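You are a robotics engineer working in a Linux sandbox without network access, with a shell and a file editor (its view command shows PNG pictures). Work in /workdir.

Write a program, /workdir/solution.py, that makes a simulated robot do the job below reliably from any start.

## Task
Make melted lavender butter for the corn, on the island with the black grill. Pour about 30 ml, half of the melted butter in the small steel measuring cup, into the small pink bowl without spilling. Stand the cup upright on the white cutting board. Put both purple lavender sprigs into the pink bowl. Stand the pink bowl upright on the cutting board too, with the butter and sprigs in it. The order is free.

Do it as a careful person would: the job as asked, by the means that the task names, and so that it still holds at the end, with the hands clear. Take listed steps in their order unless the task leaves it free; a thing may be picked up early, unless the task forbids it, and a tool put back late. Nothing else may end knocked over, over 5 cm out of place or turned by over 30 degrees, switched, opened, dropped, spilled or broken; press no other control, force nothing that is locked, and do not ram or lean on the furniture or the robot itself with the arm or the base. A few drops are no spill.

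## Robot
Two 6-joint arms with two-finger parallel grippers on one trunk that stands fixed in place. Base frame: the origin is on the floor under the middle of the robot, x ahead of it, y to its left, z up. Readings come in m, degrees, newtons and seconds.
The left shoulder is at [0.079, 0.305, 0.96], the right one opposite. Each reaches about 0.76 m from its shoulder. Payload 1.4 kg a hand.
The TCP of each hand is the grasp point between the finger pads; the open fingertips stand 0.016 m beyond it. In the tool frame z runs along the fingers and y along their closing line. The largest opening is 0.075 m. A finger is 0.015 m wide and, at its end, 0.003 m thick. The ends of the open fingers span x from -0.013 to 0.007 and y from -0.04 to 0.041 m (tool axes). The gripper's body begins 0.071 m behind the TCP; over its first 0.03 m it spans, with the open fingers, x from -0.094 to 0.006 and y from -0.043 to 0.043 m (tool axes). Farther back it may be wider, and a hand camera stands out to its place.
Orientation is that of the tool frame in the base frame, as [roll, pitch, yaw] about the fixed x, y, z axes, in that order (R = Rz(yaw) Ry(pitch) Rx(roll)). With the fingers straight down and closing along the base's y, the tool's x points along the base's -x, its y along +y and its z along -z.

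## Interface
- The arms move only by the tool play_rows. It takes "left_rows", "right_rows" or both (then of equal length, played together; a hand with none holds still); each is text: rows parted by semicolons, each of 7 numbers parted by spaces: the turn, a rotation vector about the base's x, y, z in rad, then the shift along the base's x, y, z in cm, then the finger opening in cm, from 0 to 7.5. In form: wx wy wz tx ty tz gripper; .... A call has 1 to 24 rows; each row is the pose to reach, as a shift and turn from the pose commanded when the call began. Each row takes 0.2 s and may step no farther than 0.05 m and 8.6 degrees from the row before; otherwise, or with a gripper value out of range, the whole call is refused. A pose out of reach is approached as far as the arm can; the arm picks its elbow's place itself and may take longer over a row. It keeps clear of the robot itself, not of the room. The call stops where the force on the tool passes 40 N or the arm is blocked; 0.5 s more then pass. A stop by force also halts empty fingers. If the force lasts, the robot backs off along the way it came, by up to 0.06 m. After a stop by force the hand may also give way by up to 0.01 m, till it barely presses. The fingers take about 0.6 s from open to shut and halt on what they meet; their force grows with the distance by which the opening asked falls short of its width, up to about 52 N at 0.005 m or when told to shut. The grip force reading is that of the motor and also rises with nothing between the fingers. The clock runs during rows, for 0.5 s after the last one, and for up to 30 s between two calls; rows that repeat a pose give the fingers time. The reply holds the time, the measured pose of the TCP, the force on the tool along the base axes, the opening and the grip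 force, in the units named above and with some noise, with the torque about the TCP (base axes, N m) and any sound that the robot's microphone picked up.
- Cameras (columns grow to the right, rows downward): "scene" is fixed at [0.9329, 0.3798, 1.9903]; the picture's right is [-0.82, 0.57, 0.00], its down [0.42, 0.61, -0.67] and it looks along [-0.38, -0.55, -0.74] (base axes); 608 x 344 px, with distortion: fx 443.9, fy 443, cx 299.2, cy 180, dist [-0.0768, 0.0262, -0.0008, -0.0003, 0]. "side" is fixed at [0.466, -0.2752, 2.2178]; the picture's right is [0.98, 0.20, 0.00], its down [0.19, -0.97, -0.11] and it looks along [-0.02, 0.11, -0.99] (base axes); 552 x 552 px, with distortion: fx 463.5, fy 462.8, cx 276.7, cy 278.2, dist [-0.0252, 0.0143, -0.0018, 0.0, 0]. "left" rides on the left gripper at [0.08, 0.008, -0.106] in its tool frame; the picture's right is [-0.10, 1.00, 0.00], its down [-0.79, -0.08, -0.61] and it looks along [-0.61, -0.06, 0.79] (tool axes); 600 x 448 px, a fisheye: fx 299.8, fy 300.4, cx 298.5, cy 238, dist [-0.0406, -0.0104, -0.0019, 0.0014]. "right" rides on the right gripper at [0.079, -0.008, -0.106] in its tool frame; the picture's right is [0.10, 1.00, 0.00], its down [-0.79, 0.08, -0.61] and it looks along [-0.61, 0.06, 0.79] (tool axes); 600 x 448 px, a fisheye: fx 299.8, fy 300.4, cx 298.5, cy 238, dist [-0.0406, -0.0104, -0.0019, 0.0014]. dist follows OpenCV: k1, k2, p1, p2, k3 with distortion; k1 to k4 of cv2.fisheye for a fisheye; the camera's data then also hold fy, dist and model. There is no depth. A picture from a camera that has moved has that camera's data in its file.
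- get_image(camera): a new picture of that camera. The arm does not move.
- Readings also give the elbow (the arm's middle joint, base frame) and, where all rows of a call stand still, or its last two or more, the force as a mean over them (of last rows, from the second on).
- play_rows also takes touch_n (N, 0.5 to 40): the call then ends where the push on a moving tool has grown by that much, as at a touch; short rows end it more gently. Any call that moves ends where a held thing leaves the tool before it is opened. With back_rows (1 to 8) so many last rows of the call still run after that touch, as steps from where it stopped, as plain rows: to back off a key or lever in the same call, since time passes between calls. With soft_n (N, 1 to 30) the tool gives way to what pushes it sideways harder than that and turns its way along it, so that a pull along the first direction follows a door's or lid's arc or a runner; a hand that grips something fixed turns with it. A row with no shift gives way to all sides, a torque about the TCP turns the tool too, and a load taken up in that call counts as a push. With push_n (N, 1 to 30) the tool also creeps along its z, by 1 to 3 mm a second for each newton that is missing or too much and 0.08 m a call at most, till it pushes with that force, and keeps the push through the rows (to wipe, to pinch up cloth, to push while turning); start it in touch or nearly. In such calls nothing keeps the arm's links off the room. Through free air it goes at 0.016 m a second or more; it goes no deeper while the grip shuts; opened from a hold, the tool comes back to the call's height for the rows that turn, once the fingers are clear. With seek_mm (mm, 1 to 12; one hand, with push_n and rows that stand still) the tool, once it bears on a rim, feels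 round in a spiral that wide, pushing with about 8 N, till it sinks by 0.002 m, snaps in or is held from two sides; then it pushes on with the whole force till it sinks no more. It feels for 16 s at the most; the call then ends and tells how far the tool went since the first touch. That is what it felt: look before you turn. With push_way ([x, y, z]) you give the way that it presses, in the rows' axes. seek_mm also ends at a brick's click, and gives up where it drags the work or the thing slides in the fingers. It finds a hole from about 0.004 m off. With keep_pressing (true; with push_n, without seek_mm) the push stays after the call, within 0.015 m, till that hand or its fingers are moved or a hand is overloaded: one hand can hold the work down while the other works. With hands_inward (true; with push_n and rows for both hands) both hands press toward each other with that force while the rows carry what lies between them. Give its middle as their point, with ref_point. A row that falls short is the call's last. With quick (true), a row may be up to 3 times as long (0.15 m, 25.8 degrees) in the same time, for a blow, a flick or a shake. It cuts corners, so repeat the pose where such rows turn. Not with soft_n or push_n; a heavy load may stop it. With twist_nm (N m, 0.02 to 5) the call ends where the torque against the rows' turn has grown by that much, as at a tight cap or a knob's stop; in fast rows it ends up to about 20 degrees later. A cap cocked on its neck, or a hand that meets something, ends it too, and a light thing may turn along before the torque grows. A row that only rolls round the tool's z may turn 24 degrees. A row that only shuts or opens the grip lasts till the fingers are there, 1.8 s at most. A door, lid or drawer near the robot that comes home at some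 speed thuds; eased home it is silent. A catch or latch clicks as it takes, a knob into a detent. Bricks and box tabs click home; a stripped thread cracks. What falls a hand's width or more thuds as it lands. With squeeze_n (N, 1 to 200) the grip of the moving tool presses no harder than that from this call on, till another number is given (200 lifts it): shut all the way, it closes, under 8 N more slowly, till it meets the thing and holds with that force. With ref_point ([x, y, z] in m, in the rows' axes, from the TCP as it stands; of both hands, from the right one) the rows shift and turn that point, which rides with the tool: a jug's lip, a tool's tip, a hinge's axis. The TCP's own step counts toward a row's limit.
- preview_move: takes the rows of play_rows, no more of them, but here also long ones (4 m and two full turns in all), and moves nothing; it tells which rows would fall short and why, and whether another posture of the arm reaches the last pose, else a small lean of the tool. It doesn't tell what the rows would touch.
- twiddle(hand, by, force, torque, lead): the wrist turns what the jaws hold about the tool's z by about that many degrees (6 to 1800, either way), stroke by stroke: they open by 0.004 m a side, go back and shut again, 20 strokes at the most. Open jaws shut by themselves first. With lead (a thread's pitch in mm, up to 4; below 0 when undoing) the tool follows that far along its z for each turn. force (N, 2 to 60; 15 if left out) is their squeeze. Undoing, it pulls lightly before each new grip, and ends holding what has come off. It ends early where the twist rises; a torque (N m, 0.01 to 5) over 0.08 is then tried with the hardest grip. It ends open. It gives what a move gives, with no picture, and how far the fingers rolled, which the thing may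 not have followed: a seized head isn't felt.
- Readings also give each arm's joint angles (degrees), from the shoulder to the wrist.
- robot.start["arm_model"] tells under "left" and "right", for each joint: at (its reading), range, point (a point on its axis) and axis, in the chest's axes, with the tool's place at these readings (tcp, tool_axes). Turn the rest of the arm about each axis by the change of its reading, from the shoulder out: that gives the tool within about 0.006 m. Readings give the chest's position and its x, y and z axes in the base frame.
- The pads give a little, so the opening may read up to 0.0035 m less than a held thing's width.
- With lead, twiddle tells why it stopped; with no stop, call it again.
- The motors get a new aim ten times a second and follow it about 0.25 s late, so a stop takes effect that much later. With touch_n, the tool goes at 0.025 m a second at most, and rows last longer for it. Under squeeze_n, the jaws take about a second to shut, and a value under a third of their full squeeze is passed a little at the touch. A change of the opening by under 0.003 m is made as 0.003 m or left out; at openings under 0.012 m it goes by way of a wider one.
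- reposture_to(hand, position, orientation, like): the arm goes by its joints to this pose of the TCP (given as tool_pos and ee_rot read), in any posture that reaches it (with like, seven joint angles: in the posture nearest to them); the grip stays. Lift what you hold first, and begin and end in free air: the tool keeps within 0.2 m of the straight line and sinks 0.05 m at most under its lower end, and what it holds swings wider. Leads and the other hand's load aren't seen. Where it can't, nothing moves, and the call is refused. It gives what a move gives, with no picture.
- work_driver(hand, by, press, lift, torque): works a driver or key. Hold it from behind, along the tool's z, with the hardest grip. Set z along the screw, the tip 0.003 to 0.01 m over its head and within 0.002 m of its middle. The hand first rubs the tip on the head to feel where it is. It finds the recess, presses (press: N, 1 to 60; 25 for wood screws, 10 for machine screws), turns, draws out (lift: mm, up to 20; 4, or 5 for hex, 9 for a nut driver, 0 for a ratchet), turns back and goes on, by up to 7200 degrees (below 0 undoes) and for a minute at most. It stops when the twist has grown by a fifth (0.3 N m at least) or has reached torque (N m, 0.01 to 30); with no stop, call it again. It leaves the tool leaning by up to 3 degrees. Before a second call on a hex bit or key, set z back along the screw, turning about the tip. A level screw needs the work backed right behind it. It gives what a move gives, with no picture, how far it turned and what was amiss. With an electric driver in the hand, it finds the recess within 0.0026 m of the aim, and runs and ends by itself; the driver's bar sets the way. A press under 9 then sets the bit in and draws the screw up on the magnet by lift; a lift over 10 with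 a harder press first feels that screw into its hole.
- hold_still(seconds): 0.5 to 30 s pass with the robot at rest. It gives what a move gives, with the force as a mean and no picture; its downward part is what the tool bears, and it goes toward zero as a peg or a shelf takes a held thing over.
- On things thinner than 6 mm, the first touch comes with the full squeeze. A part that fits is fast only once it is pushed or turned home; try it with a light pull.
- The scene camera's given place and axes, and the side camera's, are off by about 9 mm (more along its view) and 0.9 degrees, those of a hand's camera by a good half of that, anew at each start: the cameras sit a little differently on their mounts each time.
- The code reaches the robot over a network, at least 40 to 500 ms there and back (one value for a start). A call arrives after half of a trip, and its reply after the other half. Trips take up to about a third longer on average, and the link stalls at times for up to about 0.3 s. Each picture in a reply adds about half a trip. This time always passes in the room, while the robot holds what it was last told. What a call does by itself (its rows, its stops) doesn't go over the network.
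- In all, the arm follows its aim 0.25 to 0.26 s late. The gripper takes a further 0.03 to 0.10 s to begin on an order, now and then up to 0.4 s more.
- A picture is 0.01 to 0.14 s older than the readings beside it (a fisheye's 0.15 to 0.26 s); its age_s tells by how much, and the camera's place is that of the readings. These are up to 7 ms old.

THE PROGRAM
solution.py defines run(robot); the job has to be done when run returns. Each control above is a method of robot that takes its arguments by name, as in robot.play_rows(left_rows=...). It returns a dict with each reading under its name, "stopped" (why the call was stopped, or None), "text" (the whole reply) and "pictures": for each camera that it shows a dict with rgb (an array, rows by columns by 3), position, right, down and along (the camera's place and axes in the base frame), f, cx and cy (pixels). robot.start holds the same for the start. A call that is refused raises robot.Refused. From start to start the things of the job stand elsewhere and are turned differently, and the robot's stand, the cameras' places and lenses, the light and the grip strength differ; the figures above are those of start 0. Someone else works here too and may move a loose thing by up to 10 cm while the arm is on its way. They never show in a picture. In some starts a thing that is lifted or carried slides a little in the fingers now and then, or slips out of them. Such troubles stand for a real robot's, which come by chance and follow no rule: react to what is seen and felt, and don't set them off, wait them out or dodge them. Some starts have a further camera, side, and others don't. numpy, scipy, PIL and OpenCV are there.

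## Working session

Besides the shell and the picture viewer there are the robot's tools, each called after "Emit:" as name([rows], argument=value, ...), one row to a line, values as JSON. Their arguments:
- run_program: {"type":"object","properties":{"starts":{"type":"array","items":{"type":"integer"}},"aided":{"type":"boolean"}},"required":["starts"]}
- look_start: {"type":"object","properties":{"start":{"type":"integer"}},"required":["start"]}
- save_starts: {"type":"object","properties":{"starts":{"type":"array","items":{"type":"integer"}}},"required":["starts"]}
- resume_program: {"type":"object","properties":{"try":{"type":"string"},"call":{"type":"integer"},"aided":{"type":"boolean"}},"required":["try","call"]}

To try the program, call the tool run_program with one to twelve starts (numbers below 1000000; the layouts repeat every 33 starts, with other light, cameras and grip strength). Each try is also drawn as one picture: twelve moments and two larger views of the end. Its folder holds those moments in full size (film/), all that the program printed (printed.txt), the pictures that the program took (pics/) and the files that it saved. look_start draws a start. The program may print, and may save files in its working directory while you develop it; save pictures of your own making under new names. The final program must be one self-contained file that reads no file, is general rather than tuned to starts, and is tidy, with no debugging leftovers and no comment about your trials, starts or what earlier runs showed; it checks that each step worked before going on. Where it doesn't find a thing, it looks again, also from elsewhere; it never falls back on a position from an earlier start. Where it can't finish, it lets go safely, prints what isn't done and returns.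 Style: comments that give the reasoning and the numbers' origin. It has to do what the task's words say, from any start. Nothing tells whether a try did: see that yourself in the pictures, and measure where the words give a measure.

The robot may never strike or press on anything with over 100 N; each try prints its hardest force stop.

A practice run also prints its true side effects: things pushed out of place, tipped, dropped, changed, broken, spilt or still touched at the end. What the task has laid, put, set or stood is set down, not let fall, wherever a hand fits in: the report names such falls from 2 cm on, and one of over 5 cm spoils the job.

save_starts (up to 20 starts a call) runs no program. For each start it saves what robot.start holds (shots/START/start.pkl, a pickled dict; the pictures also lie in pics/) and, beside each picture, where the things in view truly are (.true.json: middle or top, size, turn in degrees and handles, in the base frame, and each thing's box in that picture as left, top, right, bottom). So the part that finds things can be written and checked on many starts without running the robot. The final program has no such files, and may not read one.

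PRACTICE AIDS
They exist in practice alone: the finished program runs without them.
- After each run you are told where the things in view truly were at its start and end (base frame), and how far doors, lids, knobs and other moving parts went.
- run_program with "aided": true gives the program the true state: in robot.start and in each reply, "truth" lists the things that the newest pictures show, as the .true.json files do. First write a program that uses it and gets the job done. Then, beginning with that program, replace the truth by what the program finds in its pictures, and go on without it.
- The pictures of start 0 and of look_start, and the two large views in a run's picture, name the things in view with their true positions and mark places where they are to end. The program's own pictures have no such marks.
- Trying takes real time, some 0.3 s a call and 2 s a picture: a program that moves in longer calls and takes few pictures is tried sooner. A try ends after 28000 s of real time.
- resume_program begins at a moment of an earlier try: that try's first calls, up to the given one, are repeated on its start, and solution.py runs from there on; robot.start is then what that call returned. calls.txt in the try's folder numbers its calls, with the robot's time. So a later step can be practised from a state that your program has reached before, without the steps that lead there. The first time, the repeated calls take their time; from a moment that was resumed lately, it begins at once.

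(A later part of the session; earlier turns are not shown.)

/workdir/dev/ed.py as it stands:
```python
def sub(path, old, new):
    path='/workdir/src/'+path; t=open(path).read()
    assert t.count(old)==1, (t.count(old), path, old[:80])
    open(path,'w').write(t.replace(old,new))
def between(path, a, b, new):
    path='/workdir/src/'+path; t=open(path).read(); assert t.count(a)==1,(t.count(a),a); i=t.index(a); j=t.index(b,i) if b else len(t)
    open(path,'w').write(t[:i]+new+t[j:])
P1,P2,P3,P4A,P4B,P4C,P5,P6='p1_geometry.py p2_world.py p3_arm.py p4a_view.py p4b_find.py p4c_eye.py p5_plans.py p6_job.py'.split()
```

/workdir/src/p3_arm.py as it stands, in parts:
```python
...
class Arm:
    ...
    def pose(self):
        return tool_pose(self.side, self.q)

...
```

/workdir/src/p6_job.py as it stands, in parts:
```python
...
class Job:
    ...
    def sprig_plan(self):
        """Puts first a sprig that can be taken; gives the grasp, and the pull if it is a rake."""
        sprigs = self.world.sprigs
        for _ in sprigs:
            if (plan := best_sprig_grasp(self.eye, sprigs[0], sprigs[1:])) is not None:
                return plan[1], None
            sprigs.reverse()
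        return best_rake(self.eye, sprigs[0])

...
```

```bash
cd /workdir; cat src/p3_arm.py src/p2_world.py
```

```text
# ---------------------------------------------------------------------------------------------
# Moving one arm. Poses and joint angles here are the true ones, as far as they are known:
# the readings plus the joint offsets that the survey finds.
# ---------------------------------------------------------------------------------------------
SAFE = 0.010                # the gap that ways keep: the soft joints trail by up to 7 mm
FREE = (0.040, 7.5)         # the longest step and turn of one row (0.2 s) with nothing to spill
STEADY = (0.018, 4.0)       # ... with a vessel, whose butter should not slosh
CREEP = (0.005, 2.0)        # ... for the last centimetres
OPEN, EMPTY = 0.075, 0.0012
# Degrees by which friction holds each joint behind its aim, in the sense in which it last moved.
FRICTION = np.array([0.22, 0.38, 0.28, 0.28, 0.42, 0.32])


class Load:
    """A held thing: its pose in the tool's frame and the balls that wrap it."""

    def __init__(self, pose, balls):
        self.pose, self.balls = pose, balls


class Arm:
    def __init__(self, robot, name, world):
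        self.robot, self.name, self.world = robot, name, world
        self.side = 1 if name == "right" else -1
        self.offsets = np.zeros(6)
        self.random = np.random.default_rng(0)
        self.note(robot.start)
        self.sense = np.zeros(6)        # in which each joint last moved, from -1 to 1
        self.opening = min(self.width, OPEN)
        self.load = None

    def note(self, reply):
        angles = Rotation.from_euler("xyz", reply[self.name + "_ee_rot"], degrees=True)
        self.read_pose = make_pose(angles.as_matrix(), reply[self.name + "_tool_pos"])
        self.read_q = np.delete(reply[self.name + "_joint angles"], 2)
        self.width = reply[self.name + "_width"]
        self.reply = reply

    @property
    def q(self):
        return self.read_q + self.offsets

    @property
    def pose(self):
        return tool_pose(self.side, self.q)

    def solve(self, poses):
        return joint_angles(self.side, poses)

    # -- what is in reach and clear ----------------------------------------------------------
    def reach_left(self, q):
        """Degrees to the nearest end of a joint's range.

        The elbow's count less, since its last 20 degrees before it is straight gain only 8 mm.
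        """
        read = q - self.offsets
        left = np.minimum(read - LOWEST, HIGHEST - read).min(-1)
        return np.nan_to_num(np.minimum(left, (q[..., 2] - 21) / 3), nan=-90)

    def room(self, q, opening=None, load=None, tips_touch=(), load_touches=()):
        """The least gap (m) between the arm, with its load, and anything else, at each q.

        A degree left in a joint's range counts as 4 mm, about what it moves the tool.
        """
        opening = self.opening if opening is None else opening
        room = np.array(0.004 * self.reach_left(q))
        some = room > 0
        if not some.any():
            return room
        centres, radii = arm_balls(self.side, q[some], opening)
        tips = self.world.distance(centres[:, :TIP_BALLS], tips_touch) - radii[:TIP_BALLS]
        rest = self.world.distance(centres[:, TIP_BALLS:]) - radii[TIP_BALLS:]
        gaps = [room[some], tips.min(1) + 0.004, rest.min(1)]
        # The hand also has to stay off the arm's own column, and well off the other arm.
        for side, radius in ((self.side, 0.09), (-self.side, 0.16)):
            apart = length(centres[:, :-2, :2] - shoulder(side)[:2]) - radii[:-2]
            gaps.append(apart.min(1) - radius)
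        if load is not None:
            held = load.pose if load.pose.ndim == 2 else load.pose[some]
            points = apply(tool_pose(self.side, q[some]) @ held, load.balls[:, :3])
            gaps.append((self.world.distance(points, load_touches) - load.balls[:, 3]).min(1))
        room[some] = np.min(gaps, 0)
        return room

    def find_way(self, start, goal, to_q, spread, weights, load_touches=()):
        """A clear path of joint angles between two states, which to_q turns into joint angles.

        It is straight if that is clear, else the shortest by one or two of some random points.
        """
        def room(states):
            return self.room(to_q(states), load=self.load, load_touches=load_touches)

        ends = room(np.array([start, goal]))
        shares = np.linspace(0, 1, 13)

        def clear(a, b, gap_a, gap_b):
            # Near an end that is itself close to something, that closeness is allowed.
            legs = a[..., None, :] + shares[:, None] * (b - a)[..., None, :]
            needed = np.minimum(gap_a + 0.04 * shares, gap_b + 0.04 * (1 - shares)) - 0.003
            return (room(legs) >= np.minimum(needed, 1.5 * SAFE)).all(-1)

        def confirmed(*points):
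            states = np.concatenate([np.linspace(a, b, 40) for a, b in zip(points, points[1:])])
            return to_q(states) if room(states).min() >= min(ends.min() - 0.004, SAFE) else None

        if clear(start, goal, *ends) and (path := confirmed(start, goal)) is not None:
            return path
        for scale in (1, 1, 2, 2, 3, 4):
            vias = (start + self.random.uniform(-0.1, 1.1, (400, 1)) * (goal - start)
                    + self.random.normal(0, scale, (400, 6)) * spread)
            vias = vias[room(vias) > 1.5 * SAFE]
            first, last = vias[clear(start, vias, ends[0], 1)], vias[clear(vias, goal, 1, ends[1])]
            pairs = [(a, b) for a in first[:60] for b in last[:60]]
            pairs.sort(key=lambda p: length(np.diff([start, *p, goal], axis=0) * weights).sum())
            for a, b in pairs[:150]:
                if clear(a, b, 1, 1) and (path := confirmed(start, a, b, goal)) is not None:
                    return path
        raise Trouble("no clear way for the arm")

    def way_to(self, goal):
        # The weights say how far each joint moves the hand.
        return self.find_way(self.q, goal, lambda q: q, np.array([6, 7, 10, 10, 10, 10]),
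                             np.array([1, 1, 0.8, 0.5, 0.4, 0.25]))

    def way_with_load(self, goal):
        """A way that brings the held thing to a pose, tilted no more than at its two ends."""
        def state(pose):
            """x, y, z, the turn about the upright and the tilt as a rotation vector."""
            axis = np.cross([0, 0, 1], pose[:3, 2])
            tilt = axis / max(length(axis), 1e-9) * np.arccos(np.clip(pose[2, 2], -1, 1))
            yaw = heading(Rotation.from_rotvec(-tilt).apply(pose[:3, 0]))
            return np.r_[pose[:3, 3], yaw, np.degrees(tilt[:2])]

        def to_q(states):
            tilts = np.radians(states[..., 4:]).reshape(-1, 2)
            tilts = Rotation.from_rotvec(np.c_[tilts, np.zeros(len(tilts))]).as_matrix()
            poses = shift(states[..., 0], states[..., 1], states[..., 2]) @ turn("z", states[..., 3])
            poses[..., :3, :3] = tilts.reshape(poses.shape[:-2] + (3, 3)) @ poses[..., :3, :3]
            return self.solve(poses @ inverse(self.load.pose))

        start, end = state(self.pose @ self.load.pose), state(goal)
        # Turn the way round that the wrist's roll allows: it is what mostly makes this turn.
        roll = self.solve(goal @ inverse(self.load.pose))[5] - self.q[5]
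        end[3] = start[3] - self.side * roll + wrap(end[3] - start[3] + self.side * roll)
        return self.find_way(start, end, to_q, np.array([0.025, 0.025, 0.02, 12, 0, 0]),
                             np.array([1, 1, 2, 0.001, 0, 0]))

    # -- moving ------------------------------------------------------------------------------
    def play(self, start, poses, **options):
        """Plays rows that lead from the pose start through these poses."""
        rows = [[*Rotation.from_matrix(pose[:3, :3] @ start[:3, :3].T).as_rotvec(),
                 *100 * (pose[:3, 3] - start[:3, 3]), 100 * self.opening] for pose in poses]
        text = "; ".join(" ".join(f"{value:.4f}" for value in row) for row in rows)
        reply = self.robot.play_rows(**{self.name + "_rows": text}, **options)
        self.note(reply)
        if reply["stopped"]:
            raise Trouble(f"the arm was stopped: {reply['stopped']}")
        self.check_load()

    def check_load(self):
        # Empty fingers read under 0.8 mm; the thinnest hold, on the cup's wall, reads 2 mm.
        if self.load is not None and self.width < EMPTY:
            raise Trouble("the fingers hold nothing")

    def follow(self, path, pace=FREE):
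        """Goes along a path of joint angles that begins at the present ones, easing in and out.

        Rows count from the last command, so whatever lead that has for a load's sag is kept.
        """
        path = np.asarray(path) - self.offsets
        if not np.isfinite(path).all():
            raise Trouble("a way leads out of the arm's reach")
        senses = [self.sense]
        for step in np.diff(path, axis=0):
            senses.append(np.clip(senses[-1] + step / 0.3, -1, 1))
        path, self.sense = path + FRICTION * senses, senses[-1]
        poses = tool_pose(self.side, path)
        steps = np.maximum(length(np.diff(poses[:, :3, 3], axis=0)) / pace[0],
                           angle_between(poses[:-1], poses[1:]) / pace[1])
        done, start = np.r_[0, np.cumsum(steps + 1e-6)], poses[0]
        # A call has 24 rows at the most, and easing takes up to a third of them.
        calls = int(np.ceil(done[-1] / 16))
        for begin in np.arange(calls) * done[-1] / calls:
            count = int(np.ceil(1.45 * done[-1] / calls))
            speeds = np.minimum(np.sin(np.pi * (np.arange(count) + 0.5) / count), 0.6)
            marks = begin + np.cumsum(speeds) / speeds.sum() * done[-1] / calls
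            rows = tool_pose(self.side, np.stack([np.interp(marks, done, q) for q in path.T], -1))
            self.play(start, rows)
            start = rows[-1]
            # To fall short by no more than the joints sag does no harm.
            debug('miss', (self.read_pose - start)[:3, 3], angle_between(self.read_pose, start), [v for k, v in self.reply.items() if "out of reach" in k]) if length((self.read_pose - start)[:3, 3]) > 0.012 or any("out of reach" in key for key in self.reply) else 0
            if (any("out of reach" in key for key in self.reply)
                    and mismatch(self.read_pose, start) > 0.01):
                raise Trouble("a pose was out of the arm's reach")

    def go(self, goal):
        """Goes to the joint angles goal through free air."""
        self.follow(self.way_to(goal))

    def slide(self, goal, within=0.002, tries=4, pace=CREEP):
        """Moves the tool straight to a pose, and goes on while friction or sag leave it short."""
        for _ in range(tries):
            if mismatch(self.pose, goal) < within:
                return
            self.follow(self.solve(blend(self.pose, goal, np.linspace(0, 1, 12))), pace)

    def rise(self, height, pace=STEADY):
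        """Goes straight up, or up and back along the fingers, as far as the arm reaches."""
        up, back = grid(height * np.array([1, 0.75, 0.5, 0.25]), (0, 0.02, 0.04))
        goals = shift(z=up) @ self.pose @ shift(z=-back)
        room = self.room(self.solve(goals), load=self.load, load_touches=("top",))
        best = np.argmax(np.minimum(room, SAFE) + 0.1 * up - 0.02 * back)
        if self.reach_left(self.solve(goals[best])) > 1:
            self.slide(goals[best], 0.008, 2, pace)

    def stay(self, rows, **options):
        self.play(np.eye(4), [np.eye(4)] * rows, **options)

    def press(self, lowest):
        """Sinks with a light push till the tool rests on something, or is below lowest."""
        while (height := self.pose[2, 3]) > lowest:
            # Through free air, four such rows sink by about 18 mm.
            self.stay(4, push_n=3, push_way=[0, 0, -1])
            if height - self.pose[2, 3] < 0.004:
                return True
        return False

    def grip(self, opening, squeeze=200):
        self.opening = opening
        self.stay(3, squeeze_n=squeeze)

    def wait(self, seconds):
        self.note(self.robot.hold_still(seconds=seconds))
        self.check_load()


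# ---------------------------------------------------------------------------------------------
# What stands on the island, and how far points are from it.
# ---------------------------------------------------------------------------------------------
def _solid(sideways, above):
    """The distance to an upright solid, from those to its side and its top."""
    return (np.hypot(np.maximum(sideways, 0), np.maximum(above, 0))
            + np.minimum(np.maximum(sideways, above), 0))


def from_post(points, centre, radius, top):
    return _solid(length(points[..., :2] - centre) - radius, points[..., 2] - top)


def from_block(points, centre, yaw, half, corner, top):
    along, across = direction(yaw), direction(yaw + 90)
    offset = points[..., :2] - centre
    outline = _solid(np.abs(offset @ along) - half[0] + corner,
                     np.abs(offset @ across) - half[1] + corner) - corner
    return _solid(outline, points[..., 2] - top)


def from_line(points, a, b):
    a, b = np.asarray(a), np.asarray(b)
    share = np.clip((points - a) @ (b - a) / ((b - a) @ (b - a)), 0, 1)
    return length(points - a - share[..., None] * (b - a))


def from_wall(points, pose, profile):
    """The distance to the wall of an upright vessel with that (radius, height) profile."""
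    section = np.stack([length(points[..., :2] - pose[:2, 3]), points[..., 2] - pose[2, 3]], -1)
    return np.min([from_line(section, a, b) for a, b in zip(profile, profile[1:])], 0)


def board_pose(board):
    return shift(board[0], board[1], BOARD_TOP) @ turn("z", board[2])


def inside_board(points, board):
    """How far the points lie inside the outline of a board at x, y, yaw."""
    offset = points[..., :2] - board[:2]
    return np.minimum(BOARD_HALF[0] - np.abs(offset @ direction(board[2])),
                      BOARD_HALF[1] - np.abs(offset @ direction(board[2] + 90)))


def inside_grill(points, grill):
    return -from_block(points, grill[:2], grill[2], GRILL_HALF, GRILL_CORNER, np.inf)


class World:
    """Where the things were last seen."""

    def __init__(self):
        self.at = {}                    # the poses of "cup" and "bowl", unless they are in the hand
        self.sprigs = []                # the poses of those that lie loose
        self.board = self.grill = None  # x, y, yaw
        self.edge = None                # x of the island's near edge
        self.posts = []                 # other tall things: x, y, radius, top
        self.unsure = True              # while so, the arm keeps above all that stands about

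    def footing(self, point):
        """The height of what a thing stands on there."""
        return BOARD_TOP if inside_board(point, self.board) > 0 else TOP

    def distance(self, points, without=()):
        """From each point to the nearest thing, leaving out those that are named."""
        found = [np.ones(points.shape[:-1])]
        if "top" not in without:
            found.append(points[..., 2] - BOARD_TOP)
        if self.unsure:
            # The island begins just ahead of the hands as they stand at the start.
            found.append(_solid(0.32 - points[..., 0], points[..., 2] - POST_TOP))
        if self.grill is not None:
            place = (self.grill[:2], self.grill[2])
            found.append(from_block(points, *place, GRILL_HALF, GRILL_CORNER, GRILL_TOP - 0.01)
                         - 0.01)
            found.append(from_block(points, *place, (0.16, 0.15), 0.03, FOOD_TOP))
        if "bowl" in self.at and "bowl" not in without:
            found.append(from_wall(points, self.at["bowl"], BOWL_WALL) - 0.0025)
        if "cup" in self.at and "cup" not in without:
            # The butter counts as solid: no finger is to dip into it.
            wall = [(0.0, 0.02), (0.037, 0.02), (0.037, 0.0), (0.037, CUP_HEIGHT - 0.002)]
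            found.append(from_wall(points, self.at["cup"], np.array(wall)) - 0.002)
        if "cup" in self.at:
            ends = apply(self.at["cup"], [(0.046, 0, 0.046), (HANDLE_END - 0.006, 0, 0.046)])
            found.append(from_line(points, *ends) - 0.009)
        found += [from_post(points, post[:2], *post[2:]) for post in self.posts]
        return np.min(found, 0)
```

```bash
cd /workdir; ls runs | tail -15; grep -n -i "sprig\|TROUBLE" runs/034_start252/log.txt | cut -c1-260 | head -30; grep -n "def sprigs_in_bowl" -A45 src/p4b_find.py; cat dev/t_sprigway.py | head -50
```

```text
033_start250
034_start252
034_start253
034_start254
034_start255
034_start256
034_start257
034_start258
034_start259
034_start260
034_start261
034_start262
034_start263
035_start252
036_start252
37:[260s cpu 49 v29] STEP move_sprig
38:[266s cpu 51 v30] hover sprig [0.0001 0.0014 0.    ] 0.0 0.0142 along skew pitch lean [  8.   0. -10.  -0.] None
39:[271s cpu 52 v31] low look sprig True [ 0.0021 -0.0006  0.    ] 0.0
47:[308s cpu 54 v33] STEP move_sprig
52:[454s cpu 76 v54] TROUBLE no loose sprig was found
53:[456s cpu 76 v54] STEP move_sprig
57:[569s cpu 90 v69] TROUBLE no loose sprig was found
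68:[609s cpu 91 v72] STEP move_sprig
322:def sprigs_in_bowl(view, foot):
323-    """How many sprigs lie in the bowl, up to two: each is a thin dark line on pink or yellow."""
324-    points = cells(foot, 0.08, 0.001, foot[2] + 0.03)
325-    pixels = view.pixels(points)
326-    inside = view.shows(pixels) & BOWL_RIM.lets_see(points, view.pose[:3, 3], foot)
327-    # Bowl and butter are both bright in red. Glare is cut off, or its borders would seem dark.
328-    red = np.clip(view.sample(pixels)[..., 0] * 120, 1, 255).astype(np.uint8)
329-    red = np.minimum(np.log(red), np.log(cv2.medianBlur(red, 21)) + 0.05).astype(np.float32)
330-    marks = ramp(cv2.morphologyEx(red, cv2.MORPH_BLACKHAT, np.ones((11, 11))), 0.1, 0.2) * inside
331-    marks, middle, ratings = marks.astype(np.float32), (len(points) - 1) / 2, []
332-    for _ in range(2):
333-        lines = []
334-        for yaw in range(0, 180, 2):
335-            turning = cv2.getRotationMatrix2D((middle, middle), yaw, 1)
336-            turned = cv2.dilate(cv2.warpAffine(marks, turning, marks.shape), np.ones((3, 1)))
337-            means = cv2.blur(turned, (71, 1), borderType=cv2.BORDER_CONSTANT)
338-            lines.append((means.max(), np.argmax(means.max(1)), turning))
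339-        rating, row, turning = max(lines, key=lambda line: line[0])
340-        rows = np.dstack([*np.indices(marks.shape)[::-1], np.ones(marks.shape)]) @ turning[1]
341-        marks[np.abs(rows - row) < 5] = 0
342-        ratings.append(rating)
343-    debug('lines', np.array(ratings))
344-    # A sprig marks most of a line of 71 mm; what is left of the first one marks about a third.
345-    return sum(rating > 0.5 for rating in ratings)
from feas import *
import lib,sys,warnings
warnings.simplefilter('ignore')
lib.debug=lambda *a:None
for n in range(int(sys.argv[1]),33,2):
    t0=time.time(); w,arm=setup(n); w.posts=[np.r_[w.board[:2]+[-0.191,-0.207],0.04,POST_TOP],np.r_[w.board[:2]+[-0.09,-0.358],0.065,POST_TOP]]
    w.at['cup']=shift(w.board[0]-0.06,w.board[1]-0.05,BOARD_TOP)
    eye=Eye(arm.robot,arm); out=[]; laid=[]
    for s in w.sprigs[:2]:
        arm.load=None
        p=best_sprig_grasp(eye,s,[])
        if p is None: out.append('rake'); continue
        g=p[1]; arm.load=held_sprig(g); arm.opening=0
        q=arm.solve(shift(z=SPRIG_HOVER)@s@g)
        if not arm.reach_left(q)>1: q=arm.solve(over_sprig(arm,s@g))
        arm.read_q=q
        room,tool=best_release(arm,arm.load.pose,laid,arm.pose); over=tool@arm.load.pose; over[2,3]=w.at['bowl'][2,3]+BOWL_HEIGHT+0.013; laid.append(heading(over[:2,0]))
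        try:
            path=arm.way_with_load(over); P=(tool_pose(arm.side,path)@arm.load.pose)[:,:3,3]; inb=length(P[:,:2]-w.at['bowl'][:2,3])<0.07
            out.append(f'room {room:.3f} turn {angle_between(arm.pose,tool):.0f} n {len(path)} hmax {P[:,2].max()-TOP:.3f} inbowl {P[inb,2].max()-TOP:.3f} gap {arm.room(path,load=arm.load).min():.3f}')
        except Trouble as e: out.append(f'FAIL room {room:.3f} turn {angle_between(arm.pose,tool):.0f}')
    print(n,' | '.join(out),flush=True)
```

```bash
cd /workdir; cat src/p1_geometry.py; cat dev/t_pairs.py
```

```text
import copy
from collections import Counter

import cv2
import numpy as np
from scipy.ndimage import gaussian_filter1d, map_coordinates
from scipy.spatial.transform import Rotation

# ---------------------------------------------------------------------------------------------
# Sizes of the things (m). They say what to look for; all places come from the pictures.
# ---------------------------------------------------------------------------------------------
TOP = 0.92                      # height of the island's worktop
BOARD_TOP = TOP + 0.004
BOARD_HALF = (0.15, 0.255)      # half the board's width and length
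CUP_HEIGHT = 0.052
CUP_INSIDE = 0.036              # inner radius at the rim; the rolled bead stands out to 0.039
CUP_OUTSIDE = 0.039
HANDLE_HEIGHT = 0.05
HANDLE_END = 0.126              # from the cup's axis; the handle is flat, at the rim's height
BOWL_HEIGHT = 0.074
BOWL_RADIUS = 0.0728
# (radius, height) of the middle of the bowl's wall, which is about 5 mm thick.
BOWL_WALL = np.array([(0.0, 0.004), (0.030, 0.004), (0.042, 0.014), (0.055, 0.029),
                      (0.063, 0.045), (0.0675, 0.060), (0.0705, 0.072)])
# Radius, height and ml of a pool of butter in the bowl, as the bowl's shape gives them.
POOL = np.array([(0.0, 0.007, 0), (0.021, 0.008, 2.5), (0.026, 0.008, 6), (0.0307, 0.0105, 10.5),
                 (0.033, 0.012, 18), (0.035, 0.0127, 26), (0.0382, 0.015, 37), (0.044, 0.021, 65),
                 (0.056, 0.035, 170)])
GRILL_HALF = (0.232, 0.176)     # at its foot; higher up it bulges by 0.01
GRILL_CORNER = 0.075            # radius of its corners
GRILL_TOP = TOP + 0.136
FOOD_TOP = TOP + 0.19           # corn and chicken on the grill
POST_TOP = TOP + 0.13           # the jar and the mug


class Trouble(Exception):
    """A step could not be done, or did not work."""


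# ---------------------------------------------------------------------------------------------
# Poses are 4 x 4 matrices and angles are degrees. Nearly all functions also take whole arrays
# of them, so that the planner can weigh thousands of ways at once.
# ---------------------------------------------------------------------------------------------
def turn(axis, degrees):
    """The turn about the x, y or z axis."""
    angle = np.radians(degrees)
    i, j = {"x": (1, 2), "y": (2, 0), "z": (0, 1)}[axis]
    pose = np.tile(np.eye(4), np.shape(angle) + (1, 1))
    pose[..., i, i] = pose[..., j, j] = np.cos(angle)
    pose[..., j, i] = np.sin(angle)
    pose[..., i, j] = -np.sin(angle)
    return pose


def shift(x=0.0, y=0.0, z=0.0):
    vector = np.stack(np.broadcast_arrays(x, y, z), -1)
    pose = np.tile(np.eye(4), vector.shape[:-1] + (1, 1))
    pose[..., :3, 3] = vector
    return pose


def make_pose(rotation, position):
    pose = np.eye(4)
    pose[:3, :3], pose[:3, 3] = rotation, position
    return pose


def small_pose(values):
    """A pose from a shift (m) and a rotation vector (degrees)."""
    return make_pose(Rotation.from_rotvec(np.radians(values[3:6])).as_matrix(), values[:3])


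def inverse(pose):
    return np.linalg.inv(pose)


def apply(pose, points):
    """The points (n x 3), as each of the poses places them."""
    return np.asarray(points) @ np.swapaxes(pose[..., :3, :3], -1, -2) + pose[..., None, :3, 3]


def angle_between(a, b):
    """The angle of the turn that leads from pose a to pose b."""
    trace = (a[..., :3, :3] * b[..., :3, :3]).sum((-1, -2))
    return np.degrees(np.arccos(np.clip((trace - 1) / 2, -1, 1)))


def mismatch(a, b):
    """How far (m) two poses are apart; a turn counts by what it moves a point 6 cm away."""
    return max(length((a - b)[:3, 3]), angle_between(a, b) / 1000)


def blend(a, b, shares):
    """Poses on the straight way from a to b."""
    shares = np.asarray(shares, float)[:, None]
    whole = Rotation.from_matrix(b[:3, :3] @ a[:3, :3].T).as_rotvec()
    poses = shift(*(a[:3, 3] + shares * (b[:3, 3] - a[:3, 3])).T)
    poses[:, :3, :3] = Rotation.from_rotvec(shares * whole).as_matrix() @ a[:3, :3]
    return poses


def heading(vector):
    return np.degrees(np.arctan2(vector[..., 1], vector[..., 0]))


def direction(degrees):
    return np.stack([np.cos(np.radians(degrees)), np.sin(np.radians(degrees))], -1)


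def wrap(degrees):
    return (degrees + 180) % 360 - 180


def length(vector):
    return np.linalg.norm(vector, axis=-1)


def grid(*values):
    """All combinations of the values, as one flat array for each."""
    return [v.ravel() for v in np.meshgrid(*values, indexing="ij")]


def ring(radius, height, count):
    return np.c_[radius * direction(np.arange(count) * 360 / count), np.full(count, height)]


# ---------------------------------------------------------------------------------------------
# The arm. Link lengths and ranges are those of robot.start["arm_model"], without its third
# joint, which is fixed. side is 1 for the right arm and -1 for the left, its mirror image.
# ---------------------------------------------------------------------------------------------
LOWEST = np.array([-148, -88, 2, -88, 2, -118.0])
HIGHEST = np.array([173, 118, 175, 88, 178, 118.0])
UPPER_ARM = 0.264
FOREARM = (0.245, 0.06)
WRIST_LINK = 0.074
TCP_FROM_WRIST = np.array([0.044, 0.0, 0.1663])     # in the tool's axes
FINGERS_DOWN = np.diag([-1.0, 1.0, -1.0, 1.0])
FINGERTIP = 0.016                                   # beyond the TCP


def shoulder(side):
    return np.array([0.06, -0.3 * side, 0.96])


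def arm_frames(side, q):
    """The frames of elbow, wrist and tool at the joint angles q."""
    q = np.moveaxis(np.asarray(q, float), -1, 0)
    elbow = (shift(*shoulder(side)) @ turn("z", side * q[0]) @ shift(0.02) @ turn("y", q[1])
             @ shift(z=UPPER_ARM) @ turn("y", q[2] - 90))
    wrist = elbow @ shift(FOREARM[0], 0, FOREARM[1]) @ turn("y", q[3] - 90) @ shift(z=-WRIST_LINK)
    tool = (wrist @ turn("x", side * (90 - q[4])) @ turn("z", -side * q[5]) @ FINGERS_DOWN
            @ shift(*TCP_FROM_WRIST))
    return elbow, wrist, tool


def tool_pose(side, q):
    return arm_frames(side, q)[2]


def joint_angles(side, pose):
    """The joint angles (elbow up) for a pose of the tool; nan where it is out of reach."""
    # The last two axes meet in the wrist point, which lies in the arm's upright plane.
    wrist = pose[..., :3, 3] - pose[..., :3, :3] @ TCP_FROM_WRIST - shoulder(side)
    swing = heading(wrist)
    rest = turn("z", -swing) @ pose @ FINGERS_DOWN
    pitch = np.arctan2(rest[..., 0, 2], rest[..., 2, 2])
    lean = np.arcsin(np.clip(rest[..., 1, 2], -1, 1))
    roll = np.arctan2(rest[..., 1, 0], rest[..., 1, 1])
    out = length(wrist[..., :2]) - 0.02 + WRIST_LINK * np.sin(pitch)
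    up = wrist[..., 2] + WRIST_LINK * np.cos(pitch)
    span, forearm = np.hypot(out, up), np.hypot(*FOREARM)
    with np.errstate(invalid="ignore"):
        at_shoulder = np.arccos((UPPER_ARM**2 + span**2 - forearm**2) / (2 * UPPER_ARM * span))
        at_elbow = np.arccos((UPPER_ARM**2 + forearm**2 - span**2) / (2 * UPPER_ARM * forearm))
    second = np.degrees(np.arctan2(out, up) - at_shoulder)
    third = 180 - np.degrees(at_elbow - np.arctan2(FOREARM[1], FOREARM[0]))
    return np.stack([side * swing, second, third, np.degrees(pitch) + 180 - second - third,
                     90 + side * np.degrees(lean), -side * np.degrees(roll)], -1)


def hand_balls(opening):
    """Balls (x, y, z, radius in the tool's axes) that wrap the fingers, gripper and camera."""
    # A finger is a triangular plate that widens towards -x and thickens outward.
    finger = ((0.014, 0.002, (0.004, -0.006)), (0.0, 0.003, (0.003, -0.008, -0.018)),
              (-0.02, 0.006, (0.0, -0.017, -0.034)), (-0.045, 0.013, (-0.007, -0.03, -0.05)),
              (-0.068, 0.013, (-0.007, -0.035, -0.06, -0.085)))
    balls = [(x, sign * (opening / 2 + r), z, r)
             for z, r, xs in finger for x in xs for sign in (-1, 1)]
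    balls += [(x, y, -0.085, 0.015) for x in (-0.009, -0.044, -0.079) for y in (-0.028, 0, 0.028)]
    balls += [(-0.044, 0, z, 0.032) for z in (-0.115, -0.14, -0.166)]
    balls += [(x, 0, -0.118, 0.008) for x in (0.005, 0.03, 0.055)] + [(0.085, 0, -0.118, 0.022)]
    return np.array(balls)


TIP_BALLS = 10      # so many of the first hand balls make the fingertips, which do the touching


def arm_balls(side, q, opening):
    """Centres and radii of the balls that wrap hand, wrist and forearm at joint angles q."""
    elbow, wrist, tool = arm_frames(side, q)
    hand = hand_balls(opening)
    centres = np.concatenate([
        apply(tool, hand[:, :3]),
        apply(wrist, [(0.06, 0, 0), (0.04, 0, 0.04), (0, 0, WRIST_LINK)]),
        apply(elbow, [(0.17, 0, 0.055), (0.09, 0, 0.05)])], -2)
    return centres, np.r_[hand[:, 3], 0.045, 0.035, 0.045, 0.04, 0.04]


# Balls that wrap the things that are carried, in their own frames: the origin is under the
# middle of a vessel, with x along the cup's handle, or in the middle of a sprig, with x along it.
CUP_BALLS = np.r_[np.c_[ring(0.030, 0.006, 10), np.full(10, 0.006)],
                  np.c_[ring(0.033, 0.026, 10), np.full(10, 0.005)],
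                  np.c_[ring(0.036, 0.049, 14), np.full(14, 0.004)],
                  [(x, y, 0.05, 0.004) for x in (0.06, 0.08, 0.1, 0.122) for y in (-0.006, 0.006)]]
BOWL_BALLS = np.concatenate([np.c_[ring(r, z, 18), np.full(18, 0.004)] for r, z in BOWL_WALL[1:]])
SPRIG_BALLS = np.array([(x, 0, 0, 0.004) for x in np.linspace(-0.053, 0.053, 7)])
from feas import *
for n in range(33):
    w=world_of(truth_of(n)); a,b=w.sprigs[:2]
    L=np.linspace(-0.056,0.056,57)[:,None]*[1,0,0]
    d=from_line(apply(a,L),*apply(b,L[[0,-1]])).min()
    if d<0.035: print(n,round(d,3),'edge dist',[round(s[0,3]-w.edge,3) for s in (a,b)],[round(heading(s[:2,0])) for s in (a,b)],(b-a)[:2,3])
```

```bash
cd /workdir/dev; python3 t_pairs.py; sed -n 1,48p ../runs/034_start252/log.txt | cut -c1-420 | sed -n '1,5p;36,48p'; cat feas.py | head -50
```

```text
0 0.031 edge dist [np.float64(0.024), np.float64(0.084)] [44, -85] [ 0.06  -0.045]
1 0.015 edge dist [np.float64(0.028), np.float64(0.088)] [-18, -80] [0.06  0.031]
7 0.024 edge dist [np.float64(0.031), np.float64(0.02)] [-180, 84] [-0.011 -0.08 ]
8 0.03 edge dist [np.float64(0.05), np.float64(0.051)] [-1, -135] [ 0.001 -0.07 ]
9 0.025 edge dist [np.float64(0.031), np.float64(0.024)] [-180, 73] [-0.007 -0.079]
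10 0.03 edge dist [np.float64(0.031), np.float64(0.045)] [-180, 115] [ 0.014 -0.081]
14 0.031 edge dist [np.float64(0.031), np.float64(0.035)] [14, 1] [0.004 0.044]
16 0.023 edge dist [np.float64(0.031), np.float64(0.139)] [-180, 179] [0.108 0.022]
17 0.033 edge dist [np.float64(0.023), np.float64(0.044)] [43, 180] [ 0.021 -0.071]
21 0.007 edge dist [np.float64(0.035), np.float64(0.098)] [-20, 94] [ 0.063 -0.07 ]
28 0.025 edge dist [np.float64(0.03), np.float64(0.067)] [-172, -180] [ 0.037 -0.028]
29 0.028 edge dist [np.float64(0.049), np.float64(0.067)] [14, -180] [ 0.018 -0.038]
[48s cpu 14 v7] calib True [ 0.0044  0.1343 -0.5547  0.1102  2.2259  2.4327] [ 0.0015 -0.0037 -0.0007  0.304   0.347  -0.1301] True 14
[87s cpu 37 v11] world [ 0.718  -0.4103 -1.    ] [0.546  0.1317 2.    ] [array([ 0.526 , -0.6183,  0.04  ,  1.05  ]), array([ 0.622 , -0.7623,  0.065 ,  1.05  ])] {'bowl': (array([ 0.4906, -0.1546,  0.92  ]), 0.0), 'cup': (array([ 0.5048, -0.4568,  0.92  ]), -162.0)} [(array([ 0.3969, -0.215 ,  0.924 ]), 92.0), (array([ 0.3308, -0.1393,  0.924 ]), -19.999999999999993)]
[87s cpu 37 v11] STEP pour
[119s cpu 39 v12] hover cup [ 0.0052 -0.0002 -0.0006] 0.0
[123s cpu 39 v13] low look cup False [0. 0. 0.] 0.0
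[260s cpu 49 v29] poured 29.357 32.0191
[260s cpu 49 v29] STEP move_sprig
[266s cpu 51 v30] hover sprig [0.0001 0.0014 0.    ] 0.0 0.0142 along skew pitch lean [  8.   0. -10.  -0.] None
[271s cpu 52 v31] low look sprig True [ 0.0021 -0.0006  0.    ] 0.0
[279s cpu 52 v31] pressed [-0.0003  0.0004  0.0005]
[284s cpu 52 v31] width 0.0061
[286s cpu 52 v31] tight 0.0059
[293s cpu 53 v31] over 0.0931
[295s cpu 53 v32] hover bowl [ 0.0007 -0.0012 -0.0003]
[295s cpu 53 v32] release 0.018 0.0059
[308s cpu 54 v33] lines [0.9203 0.3385]
[308s cpu 54 v33] STEP move_sprig
[312s cpu 55 v34] not seen from hover
from lib import *
class FakeRobot:
    Refused=KeyError
    def __init__(s,n): s.start=pickle.load(open(f'{ROOT}/shots/{n}/start.pkl','rb'))
def setup(n):
    w=world_of(truth_of(n)); hand='left' if w.board[1]>0.2 else 'right'
    return w,Arm(FakeRobot(n),hand,w)
if __name__=='__main__':
  for n in range(33):
    t0=time.time(); w,arm=setup(n); cup=w.cup
    around,pitch,facing=grid(np.arange(-180,180,15),[10,20,30,40,50],[0,180])
    G=wall_grasps(0.037,CUP_HEIGHT-0.006,0,around,pitch,facing); T=cup@G
    q=arm.solve(np.stack([T,hover_over(T,cup,0)],1))
    room=arm.room(q,STRADDLE,tips_touch=('cup',)).min(1)
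    ks=np.where(room>0.008)[0]; w.cup=None; res=[]
    for k in ks:
        held=inverse(G[k]); sp,tw,r=best_pours(arm,held,w.bowl)
        if not len(r) or r[0]<0.008: continue
        pl,r2,ins=best_places(arm,held,CUP_BALLS,0.039)
        if not len(r2): continue
        res.append((min(room[k],r[0],r2[0]),k,sp[0],tw[0],room[k],r[0],r2[0],ins[0]))
    res.sort(reverse=True)
    f=heading(cup[:2,3]-shoulder(arm.side)[:2])
    if res:
        m,k,sp,tw,a,b,c,ins=res[0]
        print(n,len(ks),sum(r[0]>0.01 for r in res),f'handle rel {wrap(heading(cup[:2,0])-f):.0f} pinch rel {wrap(around[k]+heading(cup[:2,0])-f):.0f} pitch {pitch[k]} spout-pinch {wrap(sp-around[k]):.0f} towards {tw}',np.round([a,b,c,ins],3),f'{time.time()-t0:.1f}s')
    else: print(n,len(ks),'NONE')
```

```bash
cd /workdir; grep -h "lines" runs/03[124]_*/log.txt | sed 's/.*lines //' | tr -d '[]' | awk '{print $1, $2}' | python3 -c "
import sys,numpy as np
a=np.loadtxt(sys.stdin); print(len(a)); print(np.sort(a[:,0])[:12]); print(np.histogram(a[:,1],np.arange(0,1.05,0.05)))"
python3 - <<'E'
import sys; sys.path.insert(0,'/workdir/dev')
from ed import *
sub(P6,'''        sprigs = self.world.sprigs
        for _ in sprigs:
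''','''        sprigs = self.world.sprigs
        # A pinch snaps a sprig round, which can flick one that lies close by. So the one nearer
        # to the island's edge goes first: what it hits flies inward.
        sprigs.sort(key=lambda pose: pose[0, 3])
        for _ in sprigs:
''')
sub(P4B,'''    # A sprig marks most of a line of 71 mm; what is left of the first one marks about a third.
    return sum(rating > 0.5 for rating in ratings)''','''    # A sprig marks most of a line of 71 mm; what is left of the first one marks up to half.
    return sum(rating > 0.6 for rating in ratings)''')
E
python3 dev/build.py
```

```text
120
[0.6896 0.7274 0.7724 0.8004 0.825  0.8456 0.8662 0.8725 0.8753 0.8756
 0.8763 0.8799]
(array([ 2,  6,  6,  6,  4,  6,  8,  4,  3,  2,  3,  7,  4,  5,  6,  9, 14,
        9,  7,  9]), array([0.  , 0.05, 0.1 , 0.15, 0.2 , 0.25, 0.3 , 0.35, 0.4 , 0.45, 0.5 ,
       0.55, 0.6 , 0.65, 0.7 , 0.75, 0.8 , 0.85, 0.9 , 0.95, 1.  ]))
```

Emit:
run_program(starts=[252,285,265,318])

```text
start 252: the program ran to its end; ended at 410 s after 213 calls; force stops 0; side effects: none; picture: runs/037_start252/film.png
truly, at the start (base frame, m): measuring cup middle [0.464, -0.463, 0.946], turned -163.0 degrees; small bowl middle [0.487, -0.149, 0.957], turned -177.0 degrees; cutting board top [0.716, -0.402, 0.924], turned 90.0 degrees; lavender sprig middle [0.331, -0.136, 0.924], turned -20.0 degrees; pink bowl top [0.487, -0.149, 0.927], turned -177.0 degrees; lavender sprig middle [0.394, -0.206, 0.924], turned 94.0 degrees; teaspoon middle [0.325, -0.333, 0.928], turned -83.0 degrees; electric grill cord middle [0.449, 0.534, 0.93]; corn cob middle [0.428, 0.098, 1.077], turned -90.0 degrees; jar cap middle [0.525, -0.609, 1.032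], turned 117.0 degrees; lavender jar middle [0.525, -0.609, 0.976], turned 117.0 degrees; dish towel middle [0.449, -0.704, 0.938], its own corners [[0.524, -0.667, 0.934], [0.523, -0.738, 0.927], [0.542, -0.737, 0.939], [0.554, -0.69, 0.926]], 20% lying open; corn cob middle [0.504, 0.126, 1.076], turned 90.0 degrees; chicken thigh middle [0.603, 0.218, 1.066]; grill plate middle [0.542, 0.128, 1.048], turned 90.0 degrees; electric grill plug middle [0.4, 0.733, 1.015], turned 0.0 degrees
truly, at the end (base frame, m): measuring cup middle [0.604, -0.395, 0.95], turned -150.0 degrees; small bowl middle [0.647, -0.219, 0.961], turned 121.0 degrees; cutting board top [0.716, -0.402, 0.924], turned 90.0 degrees; lavender sprig middle [0.647, -0.221, 0.964], turned -61.0 degrees; pink bowl top [0.647, -0.219, 0.931], turned 121.0 degrees; lavender sprig middle [0.65, -0.229, 0.97], turned 77.0 degrees; chicken drumstick middle [0.579, 0.046, 1.066]; chicken thigh middle [0.652, 0.041, 1.065]; corn cob middle [0.504, 0.126, 1.076], turned 90.0 degrees; grill plate middle [0.542, 0.128, 1.048], turned 90.0 degrees; electric grill middle [0.542, 0.128, 0.98], turned 90.0 degrees; cutting board middle [0.716, -0.402, 0.922], turned 89.0 degrees; corn cob middle [0.428, 0.098, 1.077], turned -90.0 degrees; chicken drumstick middle [0.659, 0.152, 1.066]; teaspoon middle [0.325, -0.333, 0.928], turned -83.0 degrees; chicken thigh middle [0.603, 0.218, 1.066]

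start 285: the program ran to its end; ended at 372 s after 200 calls; force stops 0; side effects: none; picture: runs/037_start285/film.png
truly, at the start (base frame, m): measuring cup middle [0.464, -0.463, 0.946], turned -163.0 degrees; small bowl middle [0.487, -0.149, 0.957], turned -177.0 degrees; cutting board top [0.716, -0.402, 0.924], turned 90.0 degrees; lavender sprig middle [0.331, -0.136, 0.924], turned -20.0 degrees; pink bowl top [0.487, -0.149, 0.927], turned -177.0 degrees; lavender sprig middle [0.394, -0.206, 0.924], turned 94.0 degrees; teaspoon middle [0.325, -0.333, 0.928], turned -83.0 degrees; electric grill cord middle [0.449, 0.534, 0.93]; corn cob middle [0.428, 0.098, 1.077], turned -90.0 degrees; jar cap middle [0.525, -0.609, 1.032], turned 117.0 degrees; lavender jar middle [0.525, -0.609, 0.976], turned 117.0 degrees; dish towel middle [0.449, -0.704, 0.938], its own corners [[0.524, -0.667, 0.934], [0.523, -0.738, 0.927], [0.542, -0.737, 0.939], [0.554, -0.69, 0.926]], 20% lying open; corn cob middle [0.504, 0.126, 1.076], turned 90.0 degrees; chicken thigh middle [0.603, 0.218, 1.066]; grill plate middle [0.542, 0.128, 1.048], turned 90.0 degrees; electric grill plug middle [0.4, 0.733, 1.015], turned 0.0 degrees
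truly, at the end (base frame, m): measuring cup middle [0.634, -0.469, 0.95], turned 137.0 degrees; small bowl middle [0.657, -0.286, 0.961], turned 162.0 degrees; cutting board top [0.716, -0.402, 0.924], turned 90.0 degrees; lavender sprig middle [0.654, -0.293, 0.965], turned -26.0 degrees; pink bowl top [0.657, -0.286, 0.931], turned 162.0 degrees; lavender sprig middle [0.666, -0.294, 0.971], turned 119.0 degrees; cutting board middle [0.716, -0.402, 0.922], turned 89.0 degrees; chicken drumstick middle [0.579, 0.046, 1.066]; chicken thigh middle [0.652, 0.041, 1.065]; teaspoon middle [0.325, -0.333, 0.928], turned -83.0 degrees; corn cob middle [0.504, 0.126, 1.076], turned 90.0 degrees; grill plate middle [0.542, 0.128, 1.048], turned 90.0 degrees; electric grill middle [0.542, 0.128, 0.98], turned 90.0 degrees; chicken drumstick middle [0.659, 0.152, 1.066]; corn cob middle [0.428, 0.098, 1.077], turned -90.0 degrees; electric grill plug middle [0.4, 0.733, 1.015], turned 0.0 degrees

start 265: the program ran to its end; ended at 366 s after 207 calls; force stops 0; side effects: none; picture: runs/037_start265/film.png
truly, at the start (base frame, m): measuring cup middle [0.453, -0.402, 0.946], turned -159.0 degrees; small bowl middle [0.484, -0.092, 0.957], turned 90.0 degrees; cutting board top [0.716, -0.302, 0.924], turned 90.0 degrees; lavender sprig middle [0.324, -0.119, 0.924], turned -18.0 degrees; pink bowl top [0.484, -0.092, 0.927], turned 90.0 degrees; lavender sprig middle [0.384, -0.088, 0.924], turned -80.0 degrees; dish towel middle [0.449, -0.604, 0.938], its own corners [[0.524, -0.567, 0.934], [0.523, -0.638, 0.927], [0.542, -0.637, 0.939], [0.554, -0.59, 0.926]], 20% lying open; teaspoon middle [0.325, -0.233, 0.928], turned -83.0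 degrees; jar cap middle [0.525, -0.509, 1.032], turned 117.0 degrees; electric grill cord middle [0.449, 0.634, 0.93]; lavender jar middle [0.525, -0.509, 0.976], turned 117.0 degrees; corn cob middle [0.428, 0.198, 1.077], turned -90.0 degrees; corn cob middle [0.504, 0.226, 1.076], turned 90.0 degrees; grill plate middle [0.542, 0.228, 1.048], turned 90.0 degrees; chicken thigh middle [0.603, 0.318, 1.066]; electric grill plug middle [0.4, 0.833, 1.015], turned 0.0 degrees
truly, at the end (base frame, m): measuring cup middle [0.632, -0.433, 0.95], turned -108.0 degrees; small bowl middle [0.653, -0.245, 0.961], turned 71.0 degrees; cutting board top [0.716, -0.302, 0.924], turned 90.0 degrees; lavender sprig middle [0.653, -0.244, 0.964], turned -35.0 degrees; pink bowl top [0.653, -0.245, 0.931], turned 71.0 degrees; lavender sprig middle [0.663, -0.242, 0.966], turned -122.0 degrees; cutting board middle [0.716, -0.302, 0.922], turned 89.0 degrees; jar cap middle [0.525, -0.509, 1.032], turned 117.0 degrees; electric grill cord middle [0.449, 0.634, 0.93]; lavender jar middle [0.525, -0.509, 0.976], turned 117.0 degrees; corn cob middle [0.428, 0.198, 1.077], turned -90.0 degrees; teaspoon middle [0.325, -0.233, 0.928], turned -83.0 degrees; corn cob middle [0.504, 0.226, 1.076], turned 90.0 degrees; grill plate middle [0.542, 0.228, 1.048], turned 90.0 degrees; chicken drumstick middle [0.579, 0.146, 1.066]; chicken thigh middle [0.652, 0.141, 1.065]

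start 318: the program ran to its end; ended at 1117 s after 549 calls; force stops 0; side effects: lavender sprig broken; lavender sprig broken; picture: runs/037_start318/film.png
truly, at the start (base frame, m): measuring cup middle [0.464, -0.463, 0.946], turned -163.0 degrees; small bowl middle [0.487, -0.149, 0.957], turned -177.0 degrees; cutting board top [0.716, -0.402, 0.924], turned 90.0 degrees; lavender sprig middle [0.331, -0.136, 0.924], turned -20.0 degrees; pink bowl top [0.487, -0.149, 0.927], turned -177.0 degrees; lavender sprig middle [0.394, -0.206, 0.924], turned 94.0 degrees; teaspoon middle [0.325, -0.333, 0.928], turned -83.0 degrees; electric grill cord middle [0.449, 0.534, 0.93]; corn cob middle [0.428, 0.098, 1.077], turned -90.0 degrees; jar cap middle [0.525, -0.609, 1.032], turned 117.0 degrees; lavender jar middle [0.525, -0.609, 0.976], turned 117.0 degrees; dish towel middle [0.449, -0.704, 0.938], its own corners [[0.524, -0.667, 0.934], [0.523, -0.738, 0.927], [0.542, -0.737, 0.939], [0.554, -0.69, 0.926]], 20% lying open; corn cob middle [0.504, 0.126, 1.076], turned 90.0 degrees; chicken thigh middle [0.603, 0.218, 1.066]; grill plate middle [0.542, 0.128, 1.048], turned 90.0 degrees; electric grill plug middle [0.4, 0.733, 1.015], turned 0.0 degrees
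truly, at the end (base frame, m): measuring cup middle [0.632, -0.466, 0.95], turned 136.0 degrees; small bowl middle [0.664, -0.244, 0.961], turned 125.0 degrees; cutting board top [0.716, -0.403, 0.924], turned 90.0 degrees; lavender sprig middle [0.585, -0.274, 0.928], turned -39.0 degrees; pink bowl top [0.664, -0.244, 0.931], turned 125.0 degrees; lavender sprig middle [0.673, -0.233, 0.967], turned 61.0 degrees; jar cap middle [0.525, -0.609, 1.032], turned 117.0 degrees; lavender jar middle [0.525, -0.609, 0.976], turned 117.0 degrees; dish towel middle [0.449, -0.704, 0.938], its own corners [[0.524, -0.667, 0.934], [0.523, -0.738, 0.927], [0.542, -0.737, 0.939], [0.554, -0.69, 0.926]], 20% lying open; electric grill cord middle [0.449, 0.534, 0.93]; teaspoon middle [0.325, -0.333, 0.928], turned -83.0 degrees; corn cob middle [0.428, 0.098, 1.077], turned -90.0 degrees; large mug middle [0.626, -0.76, 0.982], turned -54.0 degrees; corn cob middle [0.504, 0.126, 1.076], turned 90.0 degrees; chicken thigh middle [0.603, 0.218, 1.066]; grill plate middle [0.542, 0.128, 1.048], turned 90.0 degrees
Could not put the sprigs into the bowl yet: the bowl is not under the sprig.
While recovering: the bowl was not found.
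Could not put the sprigs into the bowl yet: the hand does not get at the sprig.
Could not stand the bowl on the board yet: the bowl was not found.
Could not stand the bowl on the board yet: the bowl was not found.
Could not put the sprigs into the bowl yet: the hand does not get at the sprig.
Could not put the sprigs into the bowl yet: the hand does not get at the sprig.
Could not stand the bowl on the board yet: the bowl has slid in the fingers.
While recovering: there is no room to stand the bowl.
While recovering: nothing bears the bowl.
Could not stand the bowl on the board yet: the arm was stopped: stopped in row 4 (right hand): the arm was blocked; the commanded pose is now the measured one.
```

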